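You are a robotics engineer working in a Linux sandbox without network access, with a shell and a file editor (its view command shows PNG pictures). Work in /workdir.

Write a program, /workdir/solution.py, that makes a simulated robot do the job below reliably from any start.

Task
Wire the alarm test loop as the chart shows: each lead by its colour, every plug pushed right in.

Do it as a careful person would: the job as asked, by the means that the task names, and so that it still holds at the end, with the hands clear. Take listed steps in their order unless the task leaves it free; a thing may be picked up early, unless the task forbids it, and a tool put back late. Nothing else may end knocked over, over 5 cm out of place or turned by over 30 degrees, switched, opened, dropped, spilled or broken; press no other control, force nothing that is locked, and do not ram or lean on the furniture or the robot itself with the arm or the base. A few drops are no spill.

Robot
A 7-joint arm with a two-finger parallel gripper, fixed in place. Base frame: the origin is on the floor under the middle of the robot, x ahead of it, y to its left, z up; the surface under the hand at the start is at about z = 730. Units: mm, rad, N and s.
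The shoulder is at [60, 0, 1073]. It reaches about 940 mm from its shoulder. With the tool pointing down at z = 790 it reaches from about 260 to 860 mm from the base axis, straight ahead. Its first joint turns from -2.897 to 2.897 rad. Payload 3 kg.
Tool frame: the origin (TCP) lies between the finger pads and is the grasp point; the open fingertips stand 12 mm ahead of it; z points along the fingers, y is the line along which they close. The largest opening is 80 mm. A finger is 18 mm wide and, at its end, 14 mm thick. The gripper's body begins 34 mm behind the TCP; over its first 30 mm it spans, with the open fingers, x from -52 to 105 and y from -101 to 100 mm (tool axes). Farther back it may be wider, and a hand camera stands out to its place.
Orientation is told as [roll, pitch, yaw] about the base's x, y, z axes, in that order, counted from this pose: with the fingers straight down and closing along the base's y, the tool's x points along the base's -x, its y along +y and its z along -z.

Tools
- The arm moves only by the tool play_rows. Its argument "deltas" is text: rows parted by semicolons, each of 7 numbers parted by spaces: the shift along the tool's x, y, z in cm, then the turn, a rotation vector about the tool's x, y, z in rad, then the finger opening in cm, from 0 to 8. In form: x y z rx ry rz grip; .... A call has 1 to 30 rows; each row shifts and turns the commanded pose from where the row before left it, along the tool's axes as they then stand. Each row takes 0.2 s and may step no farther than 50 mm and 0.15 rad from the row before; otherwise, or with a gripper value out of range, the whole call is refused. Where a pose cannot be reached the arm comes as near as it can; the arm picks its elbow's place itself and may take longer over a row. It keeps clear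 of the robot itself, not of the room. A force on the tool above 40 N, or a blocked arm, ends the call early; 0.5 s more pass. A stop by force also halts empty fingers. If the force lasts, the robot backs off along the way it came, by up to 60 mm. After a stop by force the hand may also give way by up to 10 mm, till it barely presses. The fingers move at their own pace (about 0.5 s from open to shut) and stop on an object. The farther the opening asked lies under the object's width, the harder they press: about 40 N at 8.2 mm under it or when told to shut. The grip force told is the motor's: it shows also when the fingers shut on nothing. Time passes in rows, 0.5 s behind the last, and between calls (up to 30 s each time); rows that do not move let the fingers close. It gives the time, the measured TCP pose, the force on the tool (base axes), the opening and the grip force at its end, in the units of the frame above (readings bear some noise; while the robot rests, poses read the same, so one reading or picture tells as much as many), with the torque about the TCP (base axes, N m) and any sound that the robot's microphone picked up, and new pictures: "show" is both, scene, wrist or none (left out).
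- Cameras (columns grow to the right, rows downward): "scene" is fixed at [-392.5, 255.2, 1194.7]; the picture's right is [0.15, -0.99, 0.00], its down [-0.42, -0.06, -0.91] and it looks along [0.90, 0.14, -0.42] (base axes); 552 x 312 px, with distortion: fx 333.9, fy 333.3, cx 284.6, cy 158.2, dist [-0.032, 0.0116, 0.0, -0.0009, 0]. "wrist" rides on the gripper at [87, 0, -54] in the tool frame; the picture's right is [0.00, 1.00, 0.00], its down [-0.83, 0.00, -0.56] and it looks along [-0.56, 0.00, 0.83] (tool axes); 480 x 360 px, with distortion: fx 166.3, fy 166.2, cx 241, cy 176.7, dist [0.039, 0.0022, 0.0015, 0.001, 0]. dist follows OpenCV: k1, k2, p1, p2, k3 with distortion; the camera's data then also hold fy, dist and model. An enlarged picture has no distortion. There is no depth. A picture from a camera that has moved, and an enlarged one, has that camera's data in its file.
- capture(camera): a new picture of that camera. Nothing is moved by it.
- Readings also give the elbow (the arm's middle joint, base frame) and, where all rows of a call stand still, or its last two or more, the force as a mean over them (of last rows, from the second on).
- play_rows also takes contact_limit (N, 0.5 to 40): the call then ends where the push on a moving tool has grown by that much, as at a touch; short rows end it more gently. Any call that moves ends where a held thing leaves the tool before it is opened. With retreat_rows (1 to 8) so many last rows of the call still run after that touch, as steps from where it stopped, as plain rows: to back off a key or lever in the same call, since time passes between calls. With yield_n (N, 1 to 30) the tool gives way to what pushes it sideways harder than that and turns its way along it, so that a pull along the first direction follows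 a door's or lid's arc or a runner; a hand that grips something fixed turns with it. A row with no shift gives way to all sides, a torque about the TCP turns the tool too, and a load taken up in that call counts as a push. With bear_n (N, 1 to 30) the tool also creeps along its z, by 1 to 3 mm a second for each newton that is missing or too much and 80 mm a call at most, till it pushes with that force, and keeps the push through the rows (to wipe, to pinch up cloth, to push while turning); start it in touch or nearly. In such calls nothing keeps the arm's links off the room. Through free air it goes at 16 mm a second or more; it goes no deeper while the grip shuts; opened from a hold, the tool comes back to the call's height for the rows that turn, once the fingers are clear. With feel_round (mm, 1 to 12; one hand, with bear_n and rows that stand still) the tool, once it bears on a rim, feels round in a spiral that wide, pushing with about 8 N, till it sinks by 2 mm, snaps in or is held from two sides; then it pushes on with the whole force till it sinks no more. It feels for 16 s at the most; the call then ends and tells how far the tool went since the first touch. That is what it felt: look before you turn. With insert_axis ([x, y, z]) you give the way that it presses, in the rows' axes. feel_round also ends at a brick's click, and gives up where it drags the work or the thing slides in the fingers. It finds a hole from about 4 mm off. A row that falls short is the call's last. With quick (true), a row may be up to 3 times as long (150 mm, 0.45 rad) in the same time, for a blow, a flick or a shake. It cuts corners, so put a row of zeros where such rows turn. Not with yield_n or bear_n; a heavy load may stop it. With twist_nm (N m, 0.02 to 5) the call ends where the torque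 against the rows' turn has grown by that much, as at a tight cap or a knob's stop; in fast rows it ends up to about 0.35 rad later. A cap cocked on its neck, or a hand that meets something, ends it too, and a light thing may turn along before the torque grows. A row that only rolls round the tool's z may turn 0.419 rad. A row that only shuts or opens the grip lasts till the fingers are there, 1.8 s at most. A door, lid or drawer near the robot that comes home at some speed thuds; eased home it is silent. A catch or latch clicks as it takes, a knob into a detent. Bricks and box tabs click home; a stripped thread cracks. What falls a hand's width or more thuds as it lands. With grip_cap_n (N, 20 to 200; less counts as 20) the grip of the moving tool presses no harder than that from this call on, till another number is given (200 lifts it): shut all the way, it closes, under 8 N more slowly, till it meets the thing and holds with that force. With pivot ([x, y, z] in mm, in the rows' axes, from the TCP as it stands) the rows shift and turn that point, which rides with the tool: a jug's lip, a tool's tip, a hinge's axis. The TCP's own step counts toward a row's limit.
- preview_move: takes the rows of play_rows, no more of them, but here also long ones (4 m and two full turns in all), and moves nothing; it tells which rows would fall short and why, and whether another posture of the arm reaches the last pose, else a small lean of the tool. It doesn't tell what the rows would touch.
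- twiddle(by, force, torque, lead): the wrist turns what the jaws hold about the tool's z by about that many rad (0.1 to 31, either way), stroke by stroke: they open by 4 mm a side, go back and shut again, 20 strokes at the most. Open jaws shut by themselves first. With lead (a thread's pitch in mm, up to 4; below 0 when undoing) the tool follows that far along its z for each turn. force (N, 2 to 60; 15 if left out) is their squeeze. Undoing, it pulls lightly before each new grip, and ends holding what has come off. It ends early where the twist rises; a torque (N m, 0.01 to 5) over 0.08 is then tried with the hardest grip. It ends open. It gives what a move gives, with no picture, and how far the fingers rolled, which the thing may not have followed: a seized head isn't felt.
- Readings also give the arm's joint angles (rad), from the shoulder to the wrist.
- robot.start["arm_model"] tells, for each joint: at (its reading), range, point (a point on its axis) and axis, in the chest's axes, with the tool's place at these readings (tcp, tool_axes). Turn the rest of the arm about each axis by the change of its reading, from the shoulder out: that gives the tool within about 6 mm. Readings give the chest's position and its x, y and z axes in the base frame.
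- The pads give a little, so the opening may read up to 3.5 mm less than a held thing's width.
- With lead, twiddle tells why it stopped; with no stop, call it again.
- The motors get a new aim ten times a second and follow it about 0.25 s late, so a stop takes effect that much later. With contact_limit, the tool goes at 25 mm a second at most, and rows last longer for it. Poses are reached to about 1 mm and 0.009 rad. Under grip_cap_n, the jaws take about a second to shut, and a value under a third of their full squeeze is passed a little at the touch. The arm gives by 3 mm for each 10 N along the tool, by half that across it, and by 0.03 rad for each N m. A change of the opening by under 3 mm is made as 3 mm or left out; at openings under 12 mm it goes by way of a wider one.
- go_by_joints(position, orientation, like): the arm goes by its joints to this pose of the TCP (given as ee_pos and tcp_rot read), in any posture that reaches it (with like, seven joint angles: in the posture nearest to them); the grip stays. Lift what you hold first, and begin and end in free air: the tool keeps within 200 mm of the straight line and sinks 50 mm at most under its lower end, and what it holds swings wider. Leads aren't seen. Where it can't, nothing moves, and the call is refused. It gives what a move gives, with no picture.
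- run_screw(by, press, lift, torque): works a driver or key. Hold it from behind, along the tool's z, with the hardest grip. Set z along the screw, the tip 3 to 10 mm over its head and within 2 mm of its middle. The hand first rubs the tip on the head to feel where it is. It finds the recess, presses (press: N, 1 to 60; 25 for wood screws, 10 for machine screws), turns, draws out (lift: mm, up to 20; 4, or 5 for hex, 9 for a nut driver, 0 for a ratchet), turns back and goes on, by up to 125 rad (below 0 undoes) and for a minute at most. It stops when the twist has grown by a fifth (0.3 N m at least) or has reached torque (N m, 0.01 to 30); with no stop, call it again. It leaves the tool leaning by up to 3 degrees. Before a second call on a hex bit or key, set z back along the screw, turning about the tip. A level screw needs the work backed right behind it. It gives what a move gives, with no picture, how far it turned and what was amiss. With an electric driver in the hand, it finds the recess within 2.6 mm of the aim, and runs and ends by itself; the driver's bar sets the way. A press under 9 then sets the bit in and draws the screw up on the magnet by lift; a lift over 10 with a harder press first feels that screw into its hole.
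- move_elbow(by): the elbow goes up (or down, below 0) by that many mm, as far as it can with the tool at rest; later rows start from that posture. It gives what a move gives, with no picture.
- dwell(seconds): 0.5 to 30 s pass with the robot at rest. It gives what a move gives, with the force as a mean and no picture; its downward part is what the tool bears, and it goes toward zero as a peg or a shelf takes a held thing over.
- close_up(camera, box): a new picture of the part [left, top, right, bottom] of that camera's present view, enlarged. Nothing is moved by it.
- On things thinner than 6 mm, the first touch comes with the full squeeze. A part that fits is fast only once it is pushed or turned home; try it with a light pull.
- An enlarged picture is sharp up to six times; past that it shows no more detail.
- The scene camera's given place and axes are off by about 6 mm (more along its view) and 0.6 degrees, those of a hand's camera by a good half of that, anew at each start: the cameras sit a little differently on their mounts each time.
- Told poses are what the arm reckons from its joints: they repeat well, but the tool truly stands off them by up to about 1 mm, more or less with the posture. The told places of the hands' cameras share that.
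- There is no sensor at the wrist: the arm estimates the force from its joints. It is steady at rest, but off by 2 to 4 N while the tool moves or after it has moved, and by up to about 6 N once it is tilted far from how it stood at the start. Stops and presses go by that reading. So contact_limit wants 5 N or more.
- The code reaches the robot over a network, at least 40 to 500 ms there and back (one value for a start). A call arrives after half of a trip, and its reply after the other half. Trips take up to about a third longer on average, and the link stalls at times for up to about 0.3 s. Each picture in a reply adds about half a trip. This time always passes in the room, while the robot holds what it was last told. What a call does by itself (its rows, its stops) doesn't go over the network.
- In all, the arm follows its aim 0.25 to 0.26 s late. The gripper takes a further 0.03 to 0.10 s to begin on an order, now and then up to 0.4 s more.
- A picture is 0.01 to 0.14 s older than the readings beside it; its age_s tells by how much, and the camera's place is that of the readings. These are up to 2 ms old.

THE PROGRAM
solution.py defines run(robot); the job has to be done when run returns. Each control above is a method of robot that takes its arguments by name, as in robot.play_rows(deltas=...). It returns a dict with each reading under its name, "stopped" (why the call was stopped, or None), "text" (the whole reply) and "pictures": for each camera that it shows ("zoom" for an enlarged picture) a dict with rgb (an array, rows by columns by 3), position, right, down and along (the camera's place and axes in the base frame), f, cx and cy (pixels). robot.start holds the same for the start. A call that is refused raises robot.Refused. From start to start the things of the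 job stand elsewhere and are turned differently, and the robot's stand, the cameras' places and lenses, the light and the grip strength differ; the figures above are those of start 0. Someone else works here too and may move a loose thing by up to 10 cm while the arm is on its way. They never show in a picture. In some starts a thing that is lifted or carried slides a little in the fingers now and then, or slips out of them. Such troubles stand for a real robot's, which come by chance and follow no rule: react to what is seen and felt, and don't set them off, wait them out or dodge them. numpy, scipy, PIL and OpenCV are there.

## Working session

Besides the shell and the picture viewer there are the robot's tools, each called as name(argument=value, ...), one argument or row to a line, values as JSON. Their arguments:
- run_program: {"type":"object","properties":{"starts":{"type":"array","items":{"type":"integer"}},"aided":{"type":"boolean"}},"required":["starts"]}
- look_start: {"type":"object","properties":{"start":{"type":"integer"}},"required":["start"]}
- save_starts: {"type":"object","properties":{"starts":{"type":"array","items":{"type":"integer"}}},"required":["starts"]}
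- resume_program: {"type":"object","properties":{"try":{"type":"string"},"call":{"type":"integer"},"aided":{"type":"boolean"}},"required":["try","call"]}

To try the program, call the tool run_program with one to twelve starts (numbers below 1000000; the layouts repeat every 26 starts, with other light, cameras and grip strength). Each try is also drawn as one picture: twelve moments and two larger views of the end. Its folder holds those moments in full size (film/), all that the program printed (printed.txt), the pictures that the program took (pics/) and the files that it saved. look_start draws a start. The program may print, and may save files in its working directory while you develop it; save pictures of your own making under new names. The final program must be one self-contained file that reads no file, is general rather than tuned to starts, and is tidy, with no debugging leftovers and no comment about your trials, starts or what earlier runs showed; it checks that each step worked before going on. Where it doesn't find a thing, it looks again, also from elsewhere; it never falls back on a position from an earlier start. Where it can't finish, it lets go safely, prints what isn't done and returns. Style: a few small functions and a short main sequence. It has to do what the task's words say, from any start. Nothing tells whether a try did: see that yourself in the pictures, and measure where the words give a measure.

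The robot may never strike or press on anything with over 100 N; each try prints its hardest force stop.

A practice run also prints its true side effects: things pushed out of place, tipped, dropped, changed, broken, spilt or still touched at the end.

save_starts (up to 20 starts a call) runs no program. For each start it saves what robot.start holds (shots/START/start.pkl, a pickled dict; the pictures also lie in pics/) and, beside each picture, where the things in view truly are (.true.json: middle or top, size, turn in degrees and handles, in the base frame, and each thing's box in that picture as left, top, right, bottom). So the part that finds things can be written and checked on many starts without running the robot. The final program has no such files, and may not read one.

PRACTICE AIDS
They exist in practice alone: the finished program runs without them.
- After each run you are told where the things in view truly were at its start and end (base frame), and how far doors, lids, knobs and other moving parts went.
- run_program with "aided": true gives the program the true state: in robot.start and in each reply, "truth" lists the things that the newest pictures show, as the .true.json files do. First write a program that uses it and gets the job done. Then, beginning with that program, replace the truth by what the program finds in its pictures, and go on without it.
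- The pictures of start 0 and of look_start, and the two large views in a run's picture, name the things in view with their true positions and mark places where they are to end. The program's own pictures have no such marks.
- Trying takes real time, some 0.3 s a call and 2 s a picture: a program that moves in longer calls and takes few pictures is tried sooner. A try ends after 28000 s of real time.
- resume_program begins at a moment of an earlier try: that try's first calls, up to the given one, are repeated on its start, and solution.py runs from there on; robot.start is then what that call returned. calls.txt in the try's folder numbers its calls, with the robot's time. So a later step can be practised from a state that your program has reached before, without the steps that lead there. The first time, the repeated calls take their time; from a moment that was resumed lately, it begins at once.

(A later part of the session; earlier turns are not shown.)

```bash
cd /workdir; wc -l src/*; cat src/e_*.py
```

```text
  186 src/a_arm.py
   91 src/b_row.py
  185 src/c_sight.py
  238 src/d_plan.py
  472 src/e_job.py
   40 src/z_debug.py
 1212 total

# ---------------------------------------------------------------- looking and getting about

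LOOKOUTS = (410, 380, 90), (300, 330, 90), (520, 330, 90), (450, 200, 45), (450, 0, 0), (410, -380, -90)
LEAN_BIAS = 1.2 * DEG  # by which a barrel's outline overstates its droop


class Lookout:
    """The arm in the row's frame, and what its camera finds."""

    def __init__(self, robot):
        self.arm = Arm(robot)
        self.row = self.chart = self.white = None
        self.fast = set()  # the sockets whose plug was heard to snap in

    def here(self):
        return self.row.to_row(self.arm.aim[0])

    def go(self, at, yaw=FACING, lean=0.0, roll=0.0, **options):
        return self.arm.move(self.row.pose(at, yaw, lean, roll), **options)

    def sweep(self, at, yaw, lean, **options):
        """Ease straight there, the hand turning the way that its last joint allows."""
        arm, row, start = self.arm, self.row, self.here()
        first = arm.unwound(arm.aim[0], yaw_of(arm.aim[1])) - row.angle
        last = arm.unwound(row.to_base(at), yaw + row.angle) - row.angle
        return arm.move(*[row.pose(start + (at - start) * t, first + (last - first) * t, lean)
                          for t in np.sin(np.linspace(0, np.pi / 2, 21)[1:]) ** 2], **options)

    def rise(self, height=HIGH, **options):
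        """Straight up, and back from the devices."""
        (pos, rot), (x, y, z) = self.arm.aim, self.here()
        return z > height - 1 or self.arm.move((pos + UP * min(45, height - z), rot),
                                               (self.row.to_base([x, min(y, -70), height]), rot), **options)

    def fly(self, at, yaw=FACING, lean=0.0, roll=0.0):
        """With an empty hand: up, across by the joints, and down to the pose."""
        self.rise()
        above = self.row.pose([at[0], min(at[1], -70), max(at[2], HIGH)], yaw, lean)
        if not (self.arm.swing_to(*above) or self.arm.move(above)):
            return False
        return at[2] >= HIGH or self.go(at, yaw, lean, roll)

    def find_row(self):
        """Look for the sockets from one place after another."""
        arm = self.arm
        for x, y, yaw in LOOKOUTS:
            pose = np.array([x, y, BENCH_TOP + 270]), tool(yaw * DEG, 10 * DEG)
            if arm.swing_to(*pose) or arm.move(pose):
                self.row = spot_row(arm.look(), yaw * DEG)
                if self.row and self.calibrate():
                    return True
        return False

    def calibrate(self):
        """Fit the row and the camera's mounting to close views of the sockets."""
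        pictures = []
        for at, yaw, lean in (((-190, -80, 125), 135, 0), ((-190, -60, 90), 90, 0), ((-130, -80, 125), 45, 5),
                              ((130, -80, 125), 45, 15), ((150, -60, 100), 90, 25), ((130, -80, 125), 135, 5)):
            if self.go(at, yaw * DEG, lean * DEG) if pictures else self.fly(at, yaw * DEG, lean * DEG):
                pictures.append(self.arm.look().picture)
        row, fix = self.row, np.zeros(6)
        for reach, least in ((20, 8), (6, 15)):
            sightings = [(picture, socket_marks(View(picture, fix), row, reach)) for picture in pictures]
            if sum(len(marks) for _, marks in sightings) < least:
                return False
            row, fix, misfit = fit_row(sightings, row)
        log('row', row.numbers, fix[:3], misfit, sum(len(marks) for _, marks in sightings))
        if misfit < 2:
            self.row, self.arm.fix = row, fix
        return misfit < 2

    def find_chart(self):
        """Read the chart behind the devices, from several places if need be."""
        for x, y, z, lean in ((0, -70, 260, 45), (0, -110, 230, 45), (60, -90, 300, 40), (-40, -130, 300, 50)):
            if self.fly((x, y, z), FACING, lean * DEG):
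                self.chart = read_chart(self.arm.look([90, 20, 390, 245]), self.row)
                if self.chart:
                    return True
        return False

    def survey(self, aside=0):
        """Look over the whole bench; aside moves the viewpoints."""
        views, xs = [], [-275, -35, 205]
        for x in xs[::-1] if self.here()[0] > 0 else xs:
            at = (x - aside, -95 - abs(aside) / 2, HIGH)
            self.go(at, lean=-10 * DEG) if views else self.fly(at, lean=-10 * DEG)
            views.append(self.arm.look([90, 0, 390, 225]))
        if self.white is None:
            self.white = np.median(views[1].rgb.reshape(-1, 3), axis=0)
        dump(self, views)
        return Bench(views, self.row, self.white, self.chart, self.fast)

    def look_again(self, plug):
        """The plug as it shows from close by, or None if it no longer lies there.

        In this slanting view a plug that is propped up on cords seems farther off than it is.
        """
        row, start = self.row, np.r_[plug.at[:2], plug.yaw]
        view = self.arm.look_at(row.to_base(plug.at), 4.5)
        mask = paint(cv2.GaussianBlur(view.rgb, (0, 0), 1), self.white, DIMMEST * 0.1, 0.3) == plug.colour
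        (x, y, yaw), filled = fit_barrel(
            view, mask, lambda p: (row.to_base([*p[:2], RADIUS]), heading(p[2] + row.angle)), [start], [2, 2, 0.08])
        log('again', np.r_[x, y, yaw] - start, filled)
        if filled < 0.8 or np.hypot(x - start[0], y - start[1]) > 12:
            return None
        at, away = np.array([x, y, RADIUS]), heading(yaw_of(self.arm.rot) - row.angle)
        return Plug(plug.colour, at - max((at - plug.at) @ away - 1.5, 0) * away, yaw)

    def look_in_hand(self, colour, held):
        """The barrel's middle in the tool frame and the lean that makes it level, with the view."""
        pos, rot = self.arm.pos, self.arm.rot
        view = self.arm.look_at(pos + rot @ (held[:3] + [-11, 0, 0]), 4)
        rgb = cv2.GaussianBlur(view.rgb, (0, 0), 1) + 2.0
        grey = np.median((rgb / rgb.mean(-1, keepdims=True)).reshape(-1, 3), axis=0)
        mask = paint(rgb, 150 * grey, DIMMEST * 0.1, 0.2) == colour
        starts = [held + [x, 0, z, lean] for x, z, lean in product((0, -5, 5), (0, -3, 3), (0, -0.15, 0.15))]
        found, filled = fit_barrel(view, mask, lambda p: (pos + rot @ p[:3], rot @ [-np.cos(p[3]), 0, np.sin(p[3])]),
                                   starts, [1.5, 0.5, 1, 0.04], 4)
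        log('in hand', found[:3], found[3] / DEG, 'was', held[:3], held[3] / DEG, filled)
        between_pads = (abs(found[:3] - [-2, 0, 8]) < [12, 4, 11]).all()
        return (found + [0, 0, 0, LEAN_BIAS] if filled > 0.8 and between_pads else None), view


# ---------------------------------------------------------------- handling the leads

ENTERED, STAYS = 18.0, 22.0  # depths of the pin: guided by its socket, safe to let go
PUSH, TUG = 25.0, 14.0  # N: the push that seats a plug, the hardest pull on a cord
ROCKING = np.repeat([1.5, -1.5, -1.5, 1.5], 3) * DEG


class Hand(Lookout):
    """The moves that the job is made of. Those that another follows from tell whether they worked."""

    def holding(self):
        return self.arm.opening == 0 and 10.5 < self.arm.gap < 14.2

    def approach(self, at, yaw, lean, opening, roll=0.0):
        self.rise()
        self.arm.jaws(opening)
        return self.fly(at + HOVER * UP, yaw, lean, roll)

    def close_on(self, at, yaw, lean, roll=0.0):
        """Come down round a barrel and grip it."""
        opening = self.arm.opening
        if not self.go(at, yaw, lean, roll, step=4, contact_limit=10):
            return False
        log('down', self.row.to_row(self.arm.pos) - at, self.arm.force)
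        self.arm.jaws(0)
        log('gap', self.arm.gap)
        if not self.holding():
            self.arm.jaws(opening)
        return self.holding()

    def drag(self, drag):
        """Set the shut fingers on a cord and draw it along the bench."""
        if (self.approach(drag.at, drag.yaw, drag.lean, 0)
                and self.go(drag.at + 6 * UP, drag.yaw, drag.lean, step=4, contact_limit=12)
                and self.go(drag.at, drag.yaw, drag.lean, step=3)):
            self.go(drag.at + drag.shift, drag.yaw, drag.lean, step=5, contact_limit=22)
        log('dragged', self.here() - drag.at, self.arm.force, self.arm.gap)
        end = self.here()
        self.go(end + 12 * UP, drag.yaw, drag.lean)
        self.go(end + 0.4 * (drag.at - end) + 20 * UP, drag.yaw, drag.lean, step=12)
        self.shed()

    def shed(self):
        """Rise from among the cords, and shake off any that hangs on the fingers."""
        x, y, _ = self.here()
        rot = self.arm.aim[1]
        for aside in (0, 30, -30):
            self.arm.move((self.arm.aim[0] + UP * (70 - self.here()[2]), rot),
                          (self.row.to_base([x + aside, min(y, -85), 70]), rot), step=15, contact_limit=TUG)
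            for opening in (70, 0, 70) if aside else (70,):
                self.arm.jaws(opening)
            if self.rise(contact_limit=7):
                return
            log('hooked')

    def pick(self, plug, grasp):
        """Take a plug that lies on the bench; gives how it is held, or None."""
        seen = self.approach(grasp.at, grasp.yaw, grasp.lean, grasp.opening) and self.look_again(plug)
        if seen and self.close_on(grasp.at + seen.at - plug.at,
                                  grasp.yaw + np.clip(wrap(seen.yaw - plug.yaw), -0.06, 0.06), grasp.lean):
            return hold(grasp.lean, self.row.to_row(self.arm.pos)[2] - RADIUS)
        return None

    def hoist(self, lean):
        """Lift the held lead until it hangs clear of all others."""
        yaw, rightmost = (0, 100) if np.cos(yaw_of(self.arm.aim[1]) - self.row.angle) > 0 else (np.pi, -40)
        top = np.array([np.clip(self.here()[0], -220, rightmost), -115, HOIST])
        return self.rise(CARRY, step=10, contact_limit=TUG) and self.sweep(top, yaw, lean, contact_limit=TUG)

    def lay(self, landing, turned=0.0):
        """Lay the hanging lead on top of the others, its far plug at the landing; the held one may be turned round."""
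        path, yaw = laying_path(landing)
        return (self.sweep(path[0], yaw + turned, LEANS[0])
                and self.arm.move(*[self.row.pose(at, yaw + turned, LEANS[0]) for at in path], step=14))

    def poised(self, socket, held, roll, depth, offset=0.0):
        """The pose that holds the plug level, its tip that deep in the socket."""
        pos, rot = self.row.pose(tcp_at(socket, held, roll, depth), FACING, held[3], roll)
        return pos + offset, rot

    def depth(self, held):
        """How far the held plug's tip is behind the devices' face."""
        return self.row.to_row(self.arm.pos + self.arm.rot @ held[:3])[1] + HALF + PIN

    def carry(self, socket, held, roll):
        """Bring the held plug before the socket."""
        return (self.rise(CARRY, step=10, contact_limit=TUG)
                and self.sweep(np.r_[tcp_at(socket, held, roll, -40)[:2], CARRY], FACING, held[3], contact_limit=TUG)
                and self.arm.move(self.poised(socket, held, roll, -40), step=18) and self.holding())

    def insert(self, planner, socket, held):
        """Line the held plug up with the socket, push it in and let go."""
        arm, row = self.arm, self.row
        self.fast.discard(socket)
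        for _ in range(3):
            held, view = self.look_in_hand(self.chart[socket], held)
            way = held is not None and self.holding() and planner.way_in(socket, held)
            log('way', way)
            if not way:
                return False
            deepest, roll = way
            seen = see_socket(view, row, socket, 4)
            offset = 0.0 if seen is None else seen - row.sockets[socket]
            poised = partial(self.poised, socket, held, roll, offset=offset)
            if arm.move(poised(-40), poised(-7), step=12):
                unloaded, arm.snapped = arm.force, False
                if self.enter(poised, held):
                    self.push_home(socket, deepest + 8 * (deepest == PIN) - self.depth(held), unloaded)
                    if socket in self.fast or self.depth(held) > STAYS:
                        self.let_go()
                        return True
            if not arm.move((arm.pos - 25 * row.inward, arm.aim[1]), poised(-40), step=10):
                return False
        return False

    def enter(self, poised, held):
        """Bring the pin well into the hole; feel for it if it meets the rim."""
        arm = self.arm
        arm.move(poised(ENTERED), step=1.6, contact_limit=16)
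        reached = self.depth(held)
        log('entered', self.depth(held), arm.force)
        if reached < 9 and arm.move(poised(min(reached, 0) - 1), step=3):
            arm.move(arm.aim, arm.aim, bear_n=10, feel_round=5, insert_axis=(arm.aim[1].T @ self.row.inward).tolist())
            arm.aim = arm.pos, arm.rot
            log('felt', self.depth(held), arm.force, arm.reply.get('heard'))
        return self.depth(held) > min(9, max(reached, 0) + 5) and self.holding()

    def push_home(self, socket, farthest, unloaded):
        """Push the held plug until it has snapped in and stands, giving way sideways and rocking it if it sticks."""
        arm, inward, mouth = self.arm, self.row.inward, self.row.sockets[socket]
        start, gone, rocking = arm.pos, 0.0, iter(ROCKING)
        for _ in range(40):
            force, before, gone = arm.force - unloaded, gone, (arm.pos - start) @ inward
            push = -force @ inward
            stands = push > PUSH - 6 and gone - before < 0.8
            pitch = next(rocking, None) if stands else 0.0
            log('  push', gone, 'of', farthest, force, pitch, arm.reply.get('heard'))
            if arm.snapped:
                self.fast.add(socket)
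            if stands and socket in self.fast or pitch is None or gone > farthest - 0.5:
                break
            shift = min((PUSH - push) / 3, 3, farthest - gone + 1) * inward + 0.15 * (force + push * inward)
            rock = Rotation.from_rotvec(pitch * self.row.axes[:, 0]).as_matrix()
            if not arm.move((mouth + rock @ (arm.aim[0] - mouth) + shift, rock @ arm.aim[1]), step=2):
                break
        if socket not in self.fast: log('no snap')

    def let_go(self):
        """Take the load off, open, and back away from the devices."""
        self.arm.move((self.arm.pos, self.arm.aim[1]))
        self.arm.jaws(24)
        self.arm.move((self.arm.aim[0] - 8 * self.row.inward + 4 * UP, self.arm.aim[1]))

    def put_down(self, at, yaw):
        """Lay what the hand may still hold on the bench, and open."""
        if self.arm.opening == 0 and self.arm.gap > 2:
            if np.linalg.norm((self.here() - at)[:2]) > 50:
                self.rise(CARRY, step=18)
                self.sweep(np.r_[at[:2], CARRY], yaw, LEANS[0], step=18)
            self.go(np.r_[at[:2], 21], yaw, LEANS[0], step=5, contact_limit=8)
        self.arm.jaws(30)
        self.shed()

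    def put_back(self, grasp):
        self.put_down(np.minimum(grasp.at, [300, -90, 0]), grasp.yaw)

    def lay_out(self, planner, colour, grasp, turned=0.0):
        """Hoist the held lead, lay it along the row in the open, and let go."""
        landing, end = planner.open_place(colour, turned)
        if self.hoist(grasp.lean) and self.lay(landing, turned):
            self.put_down(end, 0.0)
        else:
            self.put_back(grasp)

    def shift(self, planner, plug, grasp):
        """Move a loose lead into the open by a grasp that would not serve to plug it in."""
        turned = np.pi * (np.cos(grasp.yaw - plug.yaw) < 0)
        if self.pick(plug._replace(yaw=plug.yaw + turned), grasp) is not None:
            self.lay_out(planner, plug.colour, grasp, turned)

    def plug_in(self, planner, socket, grasp, held, landing):
        """Take the held plug to its socket; with a landing, lay the lead out anew on the way."""
        hoisted = landing and self.hoist(grasp.lean)
        if ((landing is None or hoisted and self.lay(landing)) and self.carry(socket, held, grasp.roll)
                and self.insert(planner, socket, held)):
            return True
        log('failed', self.arm.reply['stopped'])
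        planner.failed[socket, grasp.lean] += 1
        if hoisted and self.holding():
            self.lay_out(planner, landing.colour, grasp)
        else:
            self.put_back(grasp)
        return False

    def wire(self, planner, plug, grasp, socket, landing=None):
        """Take a plug from the bench to its socket."""
        held = self.pick(plug, grasp)
        return held is not None and self.plug_in(planner, socket, grasp, held, landing)

    def draw_back(self, grasp, distance):
        """Take hold of the plug in a socket and pull it back."""
        if not (self.approach(grasp.at, FACING, grasp.lean, grasp.opening, grasp.roll)
                and self.close_on(grasp.at, FACING, grasp.lean, grasp.roll)):
            return False
        if not distance or self.go(grasp.at - [0, distance, 0], FACING, grasp.lean, grasp.roll, step=3):
            return True
        self.let_go()
        return False

    def plug_anew(self, planner, grasp, socket, landing=None):
        """Pull a plug out and put it in again; with a landing, lay its lead out anew in between."""
        return self.draw_back(grasp, PIN + 25) and self.plug_in(planner, socket, grasp, hold(grasp.lean), landing)

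    def press_in(self, grasp, socket, gap):
        """Push home the plug that is in a socket. One that has not snapped in is given a run-up."""
        self.arm.snapped, gap = False, max(gap, 0)
        run_up = 0 if socket in self.fast else max(15 - gap, 0)
        if self.draw_back(grasp, run_up):
            self.arm.move((self.arm.pos, self.arm.aim[1]))
            self.push_home(socket, gap + run_up + 10, self.arm.force)
            self.let_go()


# ---------------------------------------------------------------- the job

MOST_STEPS = 60
HOME_WITHIN = 1.5  # the widest gap that a seated plug may seem to show


class Job(Hand):
    """Chooses the next move from what a survey shows."""

    def __init__(self, robot):
        super().__init__(robot)
        self.chance = np.random.default_rng(0)
        self.tries, self.failed, self.steps = Counter(), Counter(), iter(range(MOST_STEPS))
        self.freed = None  # the lead that the last move was to bring into the open

    def undone(self, bench):
        """The sockets whose plug is not both seen and heard to be right in."""
        return [s for s in range(len(self.chart)) if bench.plugged.get(s, PIN) > HOME_WITHIN or s not in self.fast]

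    def first_moves(self, planner, colour, sockets):
        """(cost, kind, move) for a loose lead. Those near the devices or the bench's edge come first."""
        plugs = [p for p in planner.bench.plugs if p.colour == colour]
        landings = list(planner.landings(colour, sockets))
        if not (plugs and landings):
            return
        cost, socket, landing = cheapest(landings)
        out = -np.array([p.at[1] for p in plugs])
        cost += min((out.mean() - 100) / 7, (250 - out.max()) / 12) - 8 * (colour == self.freed)
        grasps = [planner.grasp(plug, socket, DROOP) for plug in plugs]
        stuck = (self.tries[colour, 'first'] > 1 and colour != self.freed
                 or not any(grasp and grasp.cost < 8 + 2 * self.tries[colour, 'shift'] for grasp in grasps))
        for plug, grasp in zip(plugs, grasps):
            if grasp:
                yield cost + grasp.cost, 'first', partial(self.wire, planner, plug, grasp, socket, landing)
            grasp, drag = stuck and planner.any_grasp(plug), stuck and planner.drag(plug)
            if grasp:
                yield cost + 2 + grasp.cost, 'shift', partial(self.shift, planner, plug, grasp)
            if drag:
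                yield cost + 5 + 0.3 * drag.cost, 'drag', partial(self.drag, drag)

    def second_moves(self, planner, colour, sockets):
        """(cost, kind, move) for a lead with one plug in; if it can be, it is finished at once."""
        taken, free = sorted(sockets, key=lambda s: s not in planner.bench.plugged)
        for plug in planner.bench.plugs:
            grasp = plug.colour == colour and planner.grasp(plug, free)
            if grasp:
                yield (grasp.cost - 25 + 12 * self.tries[colour, 'second'], 'second',
                       partial(self.wire, planner, plug, grasp, free))
        landings = [option for option in planner.landings(colour, sockets) if option[1] == taken]
        grasp = planner.regrasp(taken)
        if grasp and landings:
            cost, _, landing = cheapest(landings)
            yield cost + 6, 'anew', partial(self.plug_anew, planner, grasp, taken, landing)

    def pressing_moves(self, planner, sockets):
        """(cost, kind, move) for the plugs that are in these sockets, but not right in."""
        for socket in set(sockets) & set(self.undone(planner.bench)) & set(planner.bench.plugged):
            grasp, tries = planner.regrasp(socket), self.tries[self.chart[socket], socket]
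            if grasp and tries % 3 < 2:
                yield 30 * tries - 40, socket, partial(self.press_in, grasp, socket, planner.bench.plugged[socket])
            elif grasp:
                yield 30 * tries - 40, socket, partial(self.plug_anew, planner, grasp, socket)

    def step(self, bench):
        """Make the most promising move; False if the survey offers none."""
        planner, options = Planner(self.arm, self.row, bench, self.chance, self.failed), []
        for colour in range(len(COLOURS)):
            sockets = [s for s, c in enumerate(self.chart) if c == colour]
            count = sum(s in bench.plugged for s in sockets)
            moves = list(self.pressing_moves(planner, sockets))
            if count < 2:
                moves += (self.second_moves if count else self.first_moves)(planner, colour, sockets)
            options += [(cost + self.tries[colour, kind] * self.chance.uniform(1, 4), (colour, kind), move)
                        for cost, kind, move in moves]
        if not options:
            return False
        _, (colour, kind), move = cheapest(options)
        self.tries[colour, kind] += 1
        self.freed = colour if kind in ('shift', 'drag') else None
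        if kind in ('first', 'anew'):
            self.tries[colour, 'second'] = 0
        draw(bench, move)
        move()
        return True

    def wire_up(self):
        """Look and move in turn until all plugs are in; gives the last survey."""
        bench = self.survey()
        for count in self.steps:
            if not self.undone(bench):
                break
            bench = self.survey(0 if self.step(bench) else (40, -30, 0, 20, -50, 0)[count % 6])
        return bench

    def firm_up(self, bench):
        """Push each plug once more: a tug on its cord may have eased it out."""
        planner = Planner(self.arm, self.row, bench, self.chance, self.failed)
        for socket, gap in bench.plugged.items():
            log('FIRM', socket)
            grasp = planner.regrasp(socket)
            if grasp:
                self.press_in(grasp, socket, gap)

    def work(self):
        """Do the job; gives what is left undone, in words."""
        if not (self.find_row() and self.find_chart()):
            return ['the sockets or the chart could not be made out, so nothing is wired']
        self.firm_up(self.wire_up())
        bench = self.wire_up()
        self.fly((-20, -130, 300), lean=5 * DEG)
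        draw(bench)
        return ['the %s plug for socket %d from the left is not right in' % (COLOURS[self.chart[s]], s + 1)
                for s in self.undone(bench)]


def run(robot):
    job = Job(robot)
    try:
        left = job.work()
    except robot.Refused as refusal:
        left = ['the wiring was broken off with %d of 10 plugs in (%s)' % (len(job.fast), refusal)]
        if job.row:
            job.put_down(np.array([0.0, -140.0, 0.0]), FACING)
    for words in left:
        print('Not done: %s.' % words)
```

```bash
cd /workdir; ls runs/037_start2027 | head -50; cat dev/sum.py; python3 dev/sum.py 037 '.' | awk '/start2027/{f=1} f' | cut -c1-170 | grep -v '  push' | head -220
```

```text
b00.png
b01.png
b02.png
b03.png
b04.png
b05.png
b06.png
b07.png
b08.png
b09.png
b10.png
b11.png
b12.png
b13.png
b14.png
b15.png
b16.png
b17.png
b18.png
b19.png
calls.txt
film
film.png
log.txt
pics
printed.txt
s00.pkl
s01.pkl
s02.pkl
s03.pkl
s04.pkl
s05.pkl
s06.pkl
s07.pkl
s08.pkl
s09.pkl
s10.pkl
s11.pkl
s12.pkl
s13.pkl
s14.pkl
s15.pkl
s16.pkl
s17.pkl
s18.pkl
s19.pkl
solution.py
import sys,glob,re
for d in sorted(glob.glob(f'/workdir/runs/{sys.argv[1]}'+('' if 'start' in sys.argv[1] else '_start*')),key=lambda d:int(d.split('start')[-1])):
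    L=((open(d+'/log.txt').read() if glob.glob(d+'/log.txt') else '')+open(d+'/printed.txt').read()).split('\n')
    c=lambda w:sum(w in l for l in L)
    print(d.split('/')[-1],' '.join(f'{w.lower()} {c(w)}' for w in ('WIRE','DRAG','SHIFT','ANEW','PRESS','failed','felt','!!!') if c(w)),'|',[l for l in L if l][-1][:110])
    if len(sys.argv)>2:
        for l in L:
            if re.search(sys.argv[2],l): print('   ',l[:200])
037_start2027 wire 13 drag 3 shift 3 failed 3 !!! 3 | 1754 gaps [-0.6 -1.2 -1.2 -0.5 -1.1 -0.6 0.3 -1.1 -1.2 -0.6]
    23 row [459.2 519.9 730.0 0.0] [0.6 1.5 7.3] 0.35 30
    38 #0 DRAG [122.5 -51.7 14.6] [90.0 6.0] [-60.1 -60.1 0.0]
    56 dragged [-60.1 -60.1 -0.0] [2.9 1.3 2.6] 0.00
    76 #1 WIRE orange [104.5 -121.9] -44.55 c7.8 z19 [-44.6 20.0 -18.0] 26 9 orange [-48.3 -176.0] -158.10
    86 again [4.1 -2.2 0.0] 1.00
    90 down [0.4 -0.2 0.6] [1.1 -0.2 4.0]
    92 gap 12.20
    135 in hand [-3.0 0.9 12.0] 6.40 was [-0.7 0.0 14.2] 20.00 0.98
    135 way None
    135 failed None
    201 #2 WIRE red [164.7 -113.6] 13.24 c2.5 z18 [13.2 10.0 0.0] 26 0 red [83.2 -152.0] -16.77
    209 again [0.9 0.4 0.0] 0.98
    213 down [0.1 -0.4 -0.2] [1.2 -0.8 4.8]
    214 gap 12.60
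    262 in hand [-3.1 0.7 13.2] 9.09 was [-1.9 0.0 12.0] 10.00 0.99
    262 way (30.0, np.float64(0.0))
    268 entered 14.49 [0.7 -8.6 1.9]
    293 #3 WIRE red [72.0 -153.0] 0.00 c3.6 z18 [0.0 10.0 0.0] 21 5
    302 again [0.9 0.1 0.0] 0.99
    306 down [0.3 0.6 -0.7] [2.4 0.0 3.0]
    307 gap 12.60
    318 in hand [-1.0 0.5 11.6] 8.58 was [-1.9 0.0 11.8] 10.00 0.99
    318 way (30.0, np.float64(0.0))
    324 entered 16.25 [-0.7 -4.9 0.5]
    348 #4 WIRE yellow [285.0 -233.0] 0.00 c1.4 z15 [0.0 10.0 0.0] 26 1 yellow [146.2 -134.0] -14.07
    356 again [-0.8 0.3 -0.0] 0.99
    360 down [1.0 -0.2 -0.2] [0.7 -1.3 2.0]
    362 gap 13.00
    412 in hand [-2.7 0.5 9.8] 7.37 was [-2.5 0.0 8.6] 10.00 0.99
    412 way (30.0, np.float64(0.0))
    418 entered 16.61 [-1.3 -7.4 1.7]
    443 #5 WIRE yellow [137.9 -144.0] 8.73 c4.4 z18 [8.7 10.0 0.0] 18 2
    452 again [1.4 0.2 -0.0] 0.99
    456 down [-0.2 0.1 0.0] [2.0 -0.9 1.8]
    458 gap 12.60
    476 in hand [-2.8 0.7 11.8] 8.26 was [-1.9 0.0 11.8] 10.00 0.99
    476 way (30.0, np.float64(0.0))
    483 entered 16.46 [-1.5 -7.3 0.5]
    508 #6 WIRE green [317.7 -175.4] -3.02 c1.4 z15 [-3.0 10.0 0.0] 26 6 green [-279.2 -134.0] -165.93
    517 again [0.3 0.0 -0.0] 0.96
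    522 down [-0.1 0.3 -0.2] [1.9 -0.6 1.3]
    523 gap 12.60
    570 in hand [-4.4 0.6 10.2] 7.54 was [-2.5 0.0 8.6] 10.00 0.99
    570 way (30.0, np.float64(0.0))
    576 entered 14.53 [-3.4 -10.5 -1.8]
    600 #7 WIRE green [-269.8 -107.0] 173.80 c2.8 z18 [173.8 10.0 0.0] 26 3
    608 again [-1.8 -1.4 -0.0] 0.94
    612 down [0.3 0.7 0.2] [0.4 -0.5 1.5]
    614 gap 13.00
    627 in hand [-1.9 0.5 11.4] 15.89 was [-1.9 0.0 12.2] 10.00 0.99
    627 way (30.0, np.float64(0.0))
    634 entered 17.84 [1.3 -4.4 0.1]
    658 seat 0 0.52 0.53 0.96
    658 #8 WIRE blue [188.5 -209.0] 0.00 c2.3 z16 [0.0 20.0 0.0] 26 8 blue [-133.1 -176.0] -159.55
    667 again [1.1 -0.1 -0.0] 0.99
    671 down [-0.2 0.4 0.7] [0.7 -1.1 1.5]
    673 gap 12.60
    718 in hand [0.5 0.5 8.1] 21.32 was [-2.0 0.0 10.7] 20.00 0.98
    718 way (30.0, np.float64(0.0))
    724 entered 14.16 [-4.1 -12.0 -0.3]
    746 #9 WIRE blue [-125.7 -157.5] -163.26 c4.0 z18 [-163.3 10.0 0.0] 21 7
    756 again [-0.7 -2.3 0.0] 1.00
    761 down [0.5 1.1 0.4] [0.9 -0.4 0.6]
    763 gap 13.00
    781 in hand [0.4 0.9 7.9] 9.46 was [-1.9 0.0 12.1] 10.00 0.97
    781 way (30.0, np.float64(0.0))
    788 entered 16.12 [0.5 -6.2 0.1]
    809 #10 DRAG [197.4 -114.6 14.6] [105.0 6.0] [-0.0 -40.0 0.0]
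    825 dragged [-0.0 -40.0 -0.0] [0.6 2.9 2.9] 0.00
    845 #11 DRAG [-164.7 -109.0 14.6] [15.0 6.0] [37.0 -15.3 0.0]
    861 dragged [37.0 -15.3 -0.0] [-2.9 3.0 3.7] 0.00
    882 #12 SHIFT orange [-169.6 -113.1] 170.89 c7.4 z17 [350.9 0.0 0.0] 26
    891 again [0.1 0.8 -0.0] 1.00
    895 down [0.6 0.7 0.4] [1.6 -1.7 1.2]
    897 gap 12.60
    940 !!! {'stopped': "stopped in row 15: the force on the tool changed by as much as was asked; the commanded pose now lies on the row's line, as far along as the tool
    962 #13 WIRE orange [-289.0 -152.0] -180.00 c4.7 z16 [-180.0 25.0 -14.0] 26 9 orange [-81.3 -158.0] -162.31
    971 again [0.1 -0.9 0.0] 1.00
    976 down [0.5 -0.1 -0.6] [0.7 -1.5 -0.4]
    977 gap 13.00
    1025 in hand [6.6 1.1 10.0] 3.89 was [-2.0 0.0 10.4] 25.00 0.78
    1025 way False
    1025 failed None
    1091 #14 SHIFT orange [-230.8 -146.5] -166.23 c0.5 z14 [-166.2 0.0 0.0] 26
    1101 again [-1.6 -2.2 -0.0] 0.96
    1105 down [0.4 0.7 -0.2] [2.6 0.0 1.7]
    1106 gap 13.00
    1174 #15 WIRE orange [-253.3 -139.9] -150.31 c7.2 z16 [-150.3 25.0 -14.0] 26 9 orange [-83.2 -152.0] -163.23
    1183 again [-3.1 -3.5 -0.0] 0.92
    1188 down [1.2 0.6 0.3] [-1.2 -0.6 0.4]
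    1189 gap 13.00
    1237 in hand [11.6 1.2 5.9] 10.85 was [-1.5 0.0 11.4] 25.00 0.77
    1237 way False
    1237 failed None
    1282 !!! {'stopped': "stopped in row 15: the force on the tool changed by as much as was asked; the commanded pose now lies on the row's line, as far along as the too
    1303 #16 SHIFT orange [250.8 -155.3] 17.92 c0.5 z14 [17.9 0.0 0.0] 26
    1311 again [0.1 0.3 -0.0] 0.99
    1316 down [0.2 0.2 0.8] [1.4 -0.1 -0.5]
    1317 gap 13.00
    1382 #17 WIRE orange [248.3 -146.0] 20.78 c8.0 z16 [20.8 20.0 -18.0] 26 9 orange [-83.2 -152.0] -163.23
    1390 again [-0.1 -0.4 0.0] 1.00
    1394 down [-0.3 0.5 0.1] [2.3 1.5 1.4]
    1395 gap 13.00
    1442 in hand [-0.1 1.7 9.2] 20.47 was [-2.1 0.0 10.4] 20.00 0.98
    1442 way (30.0, np.float64(-0.3141592653589793))
    1449 !!! {'stopped': "stopped in row 14: the force on the tool changed by as much as was asked; the commanded pose now lies on the row's line, as far along as the too
    1449 entered 11.01 [2.2 0.9 -0.3]
    1476 #18 WIRE orange [-74.8 -148.4] 147.83 c4.1 z18 [147.8 10.0 0.0] 18 4
    1484 again [0.6 -1.3 -0.0] 1.00
    1489 down [0.3 -0.3 -0.4] [1.3 0.2 0.9]
    1490 gap 12.60
    1501 in hand [-2.4 0.7 12.5] 6.70 was [-2.0 0.0 11.6] 10.00 0.97
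    1501 way (30.0, np.float64(0.0))
    1507 entered 13.78 [0.6 -8.4 2.6]
    1532 FIRM 0
    1544 down [-0.1 0.6 -0.5] [2.8 -0.6 2.2]
    1546 gap 13.00
    1554 FIRM 1
    1565 down [-0.1 0.5 -0.4] [0.6 -1.6 2.5]
    1566 gap 13.00
    1575 FIRM 2
    1586 down [-0.2 0.3 0.2] [2.1 1.1 2.0]
    1587 gap 13.00
    1596 FIRM 3
    1606 down [-0.2 0.8 -0.3] [0.9 -0.4 1.4]
    1607 gap 13.00
    1616 FIRM 4
    1627 down [0.4 0.1 -0.5] [1.7 -0.7 3.5]
    1628 gap 13.00
    1637 FIRM 5
    1646 down [-0.2 0.2 0.1] [1.7 -0.2 3.4]
    1648 gap 13.00
    1657 FIRM 6
    1668 down [0.7 -0.1 0.4] [0.4 -1.2 -0.5]
    1670 gap 12.60
    1678 FIRM 7
    1688 down [-0.2 0.2 -0.4] [2.5 0.7 2.1]
    1690 gap 12.60
    1698 FIRM 8
    1708 down [0.0 -0.2 0.3] [1.3 0.1 1.5]
    1710 gap 13.00
    1718 FIRM 9
    1730 down [0.6 -0.3 0.3] [2.5 -0.9 1.7]
    1732 gap 13.00
    1754 #19 END
    1754 gaps [-0.6 -1.2 -1.2 -0.5 -1.1 -0.6 0.3 -1.1 -1.2 -0.6]
```

```bash
cd /workdir; cat src/a_arm.py src/b_row.py
```

```text
"""Wire the alarm test loop: read the chart, then push each lead's plugs into their sockets.

The hand camera finds the row of sockets and reads the chart. Then the bench is surveyed before
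every move. A lead is hoisted clear of the others, laid on top of them and plugged in end by end;
one that the fingers cannot get at is first drawn or lifted into the open. A plug counts as right in
once it has been heard to snap and is seen to sit against its socket. Lengths are in mm, angles in rad.
"""
from collections import Counter, namedtuple
from copy import copy
from functools import partial
from itertools import product

import cv2
import numpy as np
from scipy import ndimage, optimize
from scipy.spatial.transform import Rotation

DEG = np.pi / 180
UP = np.array([0.0, 0.0, 1.0])
TOOL_DOWN = np.diag([-1.0, 1.0, -1.0])
SHOULDER = (60.0, 0.0, 0.0)  # from the chest


# ---------------------------------------------------------------- geometry

def turn(axis, angle):
    return Rotation.from_euler(axis, angle).as_matrix()


def heading(yaw):
    return np.array([np.cos(yaw), np.sin(yaw), 0.0])


def wrap(angle):
    return (angle + np.pi) % (2 * np.pi) - np.pi


def tool(yaw, lean=0.0, roll=0.0):
    """Tool axes: the camera faces yaw, the fingers lean that way, and all rolls about that line."""
    return turn('z', yaw) @ turn('x', roll) @ TOOL_DOWN @ turn('y', -lean)


def yaw_of(rot):
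    return np.arctan2(-rot[0, 1], rot[1, 1])


def grid(xs, ys):
    """Points (x, y, 0), rows along ys and columns along xs."""
    x, y = np.meshgrid(xs, ys)
    return np.stack([x, y, np.zeros_like(x)], -1).astype(float)


class View:
    """A picture of the hand camera, its told pose set right by a small shift and turn."""

    def __init__(self, picture, fix):
        self.picture = picture
        self.rgb = picture['rgb']
        axes = np.array([picture[k] for k in ('right', 'down', 'along')]).T
        self.eye = picture['position'] + axes @ fix[:3]
        self.axes = axes @ Rotation.from_rotvec(fix[3:]).as_matrix()

    def project(self, points):
        p, local = self.picture, (np.asarray(points) - self.eye) @ self.axes
        depth = np.maximum(local[..., 2], 1e-3)
        x, y = np.clip(local[..., 0] / depth, -9, 9), np.clip(local[..., 1] / depth, -9, 9)
        k1, k2, p1, p2, k3 = p.get('dist', np.zeros(5))
        r = x * x + y * y
        gain = 1 + r * (k1 + r * (k2 + r * k3))
        u = x * gain + 2 * p1 * x * y + p2 * (r + 2 * x * x)
        v = y * gain + 2 * p2 * x * y + p1 * (r + 2 * y * y)
        return np.stack([p['cx'] + p['f'] * u, p['cy'] + p.get('fy', p['f']) * v], -1)

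    def sees(self, points, margin=0):
        uv = self.project(points)
        return ((uv >= margin) & (uv <= np.array(self.rgb.shape[1::-1]) - 1 - margin)).all(-1)

    def sample(self, points, image=None):
        """The picture, or a map of its size, at a two-dimensional array of points."""
        uv = self.project(points).astype(np.float32)
        return cv2.remap(self.rgb if image is None else image, uv[..., 0], uv[..., 1],
                         cv2.INTER_LINEAR, borderMode=cv2.BORDER_REPLICATE)

    def around(self, point, reach, factor):
        """The pixels within reach of a point, enlarged."""
        p, corner = self.picture, self.project(point) - reach
        warp = np.c_[np.eye(2), -corner] * factor
        part = copy(self)
        part.rgb = cv2.warpAffine(self.rgb, warp, (2 * reach * factor,) * 2, flags=cv2.INTER_CUBIC)
        part.picture = dict(p, cx=(p['cx'] - corner[0]) * factor, cy=(p['cy'] - corner[1]) * factor,
                            f=p['f'] * factor, fy=p.get('fy', p['f']) * factor)
        return part


# ---------------------------------------------------------------- the arm

class Arm:
    """Straight moves to poses in the base frame, the jaws, and the hand camera."""

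    def __init__(self, robot):
        self.robot = robot
        self.fix = np.zeros(6)
        self.opening, self.snapped = 80.0, False
        self.note(robot.start)
        self.aim = self.pos, self.rot
        self.shoulder = np.add(robot.start['chest position'], SHOULDER)
        lens = self.look().picture
        self.lens = dict(lens, position=self.rot.T @ (lens['position'] - self.pos),
                         **{k: self.rot.T @ lens[k] for k in ('right', 'down', 'along')})

    def note(self, reply):
        self.reply = reply
        self.pos = np.array(reply['ee_pos'], float)
        self.rot = turn('xyz', reply['tcp_rot']) @ TOOL_DOWN
        self.gap = reply['finger_gap']
        self.snapped |= 'snap' in str(reply.get('heard'))
        self.force = np.array(reply.get('mean force', reply['wrist_force']), float)

    def rows(self, poses, step, swing=0.14):
        """Rows from the commanded pose through the poses, each with the pose that it ends at."""
        (pos, rot), rows = self.aim, []
        for goal, axes in poses:
            spin = Rotation.from_matrix(rot.T @ axes).as_rotvec()
            count = int(np.ceil(max(np.linalg.norm(goal - pos) / step, np.linalg.norm(spin) / swing, 1)))
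            shift = (goal - pos) / count
            for _ in range(count):
                numbers = np.r_[rot.T @ shift / 10, spin / count, self.opening / 10]
                pos, rot = pos + shift, rot @ Rotation.from_rotvec(spin / count).as_matrix()
                rows.append((' '.join('%.5f' % n for n in numbers), (pos, rot)))
        return rows

    def move(self, *poses, step=40, **options):
        """Go through the poses; False if the call was stopped or fell short."""
        rows = self.rows(poses, step)
        for first in range(0, len(rows), 30):
            part = rows[first:first + 30]
            self.note(self.robot.play_rows(deltas=';'.join(text for text, _ in part), **options))
            self.aim = part[-1][1]
            if self.reply['stopped'] or any(key.startswith('out of reach') for key in self.reply):
                self.aim = self.pos, self.rot
                return False
        return True

    def swing_to(self, pos, rot):
        """Go by the joints, to the posture with the elbow up and the wrist unflipped."""
        ray = pos - self.shoulder
        azimuth = np.arctan2(ray[1], ray[0])
        like = [azimuth, 0.4, 0.0, 2.1, 0.0, 0.9, azimuth - self.unwound(pos, yaw_of(rot))]
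        angles = Rotation.from_matrix(rot @ TOOL_DOWN).as_euler('xyz')
        try:
            self.note(self.robot.go_by_joints(position=pos.tolist(), orientation=angles.tolist(), like=like))
        except self.robot.Refused:
            return False
        arrived = not self.reply['stopped'] and np.linalg.norm(self.pos - pos) < 5
        self.aim = (pos, rot) if arrived else (self.pos, self.rot)
        return arrived

    def unwound(self, pos, yaw):
        """The yaw, counted from the middle of the last joint's range there without crossing its ends."""
        middle = np.arctan2(*(pos - self.shoulder)[1::-1]) + 45 * DEG
        return middle + wrap(yaw - middle)

    def within_reach(self, pos, rot, spare=0.0):
        """Whether the pose leaves the elbow a little bent and the last joint short of its ends."""
        ray = pos - 207 * rot[:, 2] - self.shoulder
        along = ray @ rot[:, 2]
        spin = wrap(yaw_of(rot) - np.arctan2(ray[1], ray[0]) - 45 * DEG)
        return np.hypot(along, np.sqrt(ray @ ray - along ** 2) - 88) < 708 - spare and abs(spin) < 150 * DEG

    def jaws(self, opening):
        self.opening = opening
        self.move(self.aim, self.aim)

    def look(self, box=None):
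        if box is None:
            return View(self.robot.capture(camera='wrist')['pictures']['wrist'], self.fix)
        reply = self.robot.close_up(camera='wrist', box=[int(b) for b in box])
        return View(reply['pictures']['zoom'], self.fix)

    def look_at(self, point, zoom):
        """An enlarged picture with the point as near its middle as can be."""
        full = np.array(self.lens['rgb'].shape[1::-1])
        size = np.round(full / zoom)
        middle = View(self.lens, self.fix).project(self.rot.T @ (point - self.pos))
        corner = np.clip(np.round(middle - size / 2), 0, full - size)
        return self.look([*corner, *(corner + size)])


# ---------------------------------------------------------------- the row of sockets

DEVICE_PITCH, SOCKET_PAIR = 133.0, 58.0  # five devices, two sockets each
SOCKET_X = np.array([(i // 2 - 2) * DEVICE_PITCH + (i % 2 - 0.5) * SOCKET_PAIR for i in range(10)])
SOCKET_HEIGHT, SOCKET_RADIUS = 31.0, 7.3
BENCH_TOP = 730.0
FACING = np.pi / 2  # the yaw that points into the sockets


class Row:
    """The devices' frame: x along the row, y into the sockets, z up from the bench top."""

    def __init__(self, x, y, z, angle):
        self.numbers = np.array([x, y, z, angle])
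        self.origin, self.angle, self.axes = self.numbers[:3], angle, turn('z', angle)
        self.inward = self.axes[:, 1]
        self.sockets = self.to_base(np.c_[SOCKET_X, np.zeros(10), np.full(10, SOCKET_HEIGHT)])

    def to_base(self, points):
        return self.origin + np.asarray(points) @ self.axes.T

    def to_row(self, points):
        return (np.asarray(points) - self.origin) @ self.axes

    def pose(self, point, yaw=FACING, lean=0.0, roll=0.0):
        """A tool pose that is given in this frame."""
        return self.to_base(point), tool(self.angle + yaw, lean, roll)


def spot_row(view, yaw):
    """A rough Row from one far view: ten dark spots, spaced as the sockets are, facing the camera."""
    level = BENCH_TOP + SOCKET_HEIGHT
    flat = grid(np.arange(-520, 520, 2), np.arange(20, 460, 2)) @ turn('z', yaw - np.pi / 2).T
    points = flat + np.r_[view.eye[:2], level]
    light = np.log(view.sample(points).max(-1) + 8.0)
    dark = ndimage.grey_closing(ndimage.gaussian_filter(light, 1), 13) - ndimage.gaussian_filter(light, 1)
    dark = ndimage.gaussian_filter(dark, 1.5) - ndimage.gaussian_filter(dark, 6)
    peaks = (dark == ndimage.maximum_filter(dark, 9)) & (dark > 0.06) & view.sees(points)
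    spots = points[peaks][np.argsort(-dark[peaks])[:200], :2]
    best, best_score = None, 7.0
    for i, j in ((0, 9), (1, 8), (0, 7), (2, 9)):
        span, apart = spots[None] - spots[:, None], SOCKET_X[j] - SOCKET_X[i]
        stretch = abs(np.linalg.norm(span, axis=-1) / apart - 1)
        fitting = (stretch < 0.03) & (span @ heading(yaw - np.pi / 2)[:2] > apart / 2)
        for a, b in zip(*np.nonzero(fitting)):
            places = spots[a] + np.outer(SOCKET_X - SOCKET_X[i], span[a, b]) / apart
            misses = np.linalg.norm(places[:, None] - spots, axis=-1).min(1)
            score = np.exp(-(misses / 6) ** 2).sum() - 20 * stretch[a, b]
            if score > best_score:
                best, best_score = Row(*places.mean(0), BENCH_TOP, np.arctan2(*span[a, b][::-1])), score
    return best


def see_socket(view, row, index, reach):
    """Where on the devices' face an empty socket shows, within reach of where the row has it."""
    socket, cell = row.sockets[index], 0.4
    ray = socket - view.eye
    if not view.sees(socket, 14) or ray @ row.inward < 0.4 * np.linalg.norm(ray):
        return None
    side = np.arange(-26, 27) * cell
    pattern = np.clip(np.hypot(*np.meshgrid(side, side)) - SOCKET_RADIUS + 0.5, 0, 1).astype(np.float32)
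    wide = np.arange(-26 - int(reach / cell), 27 + int(reach / cell)) * cell
    face = np.array([row.axes[:, 0], UP, row.inward])
    patch = view.sample(socket + grid(wide, wide) @ face).mean(-1).astype(np.float32)
    match = cv2.matchTemplate(patch, pattern, cv2.TM_CCOEFF_NORMED)
    if match.max() < 0.7:
        return None
    peak = np.array(ndimage.center_of_mass(np.maximum(match - match.max() + 0.05, 0)))
    return socket + (wide[26] + cell * peak[::-1]) @ face[:2]


def socket_marks(view, row, reach):
    """(socket, pixel) for each empty socket that shows."""
    places = [see_socket(view, row, index, reach) for index in range(len(SOCKET_X))]
    return [(index, view.project(place)) for index, place in enumerate(places) if place is not None]


def fit_row(sightings, row):
    """The Row and the camera's mounting error that best explain the sockets seen, and the misfit."""
    def misfit(numbers):
        sockets = Row(*numbers[:4]).sockets
        errors = [(View(picture, numbers[4:]).project(sockets[[i for i, _ in marks]]) - [m for _, m in marks])
                  * 170 / picture['f'] / 0.25 for picture, marks in sightings if marks]
        return np.r_[np.concatenate(errors).ravel(), (numbers[2] - BENCH_TOP) / 0.03,
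                     numbers[4:7] / [3.0, 3.0, 6.0], numbers[7:] / 0.006]

    fit = optimize.least_squares(misfit, np.r_[row.numbers, np.zeros(6)], loss='soft_l1', x_scale='jac')
    return Row(*fit.x[:4]), fit.x[4:], np.median(abs(fit.fun))
```

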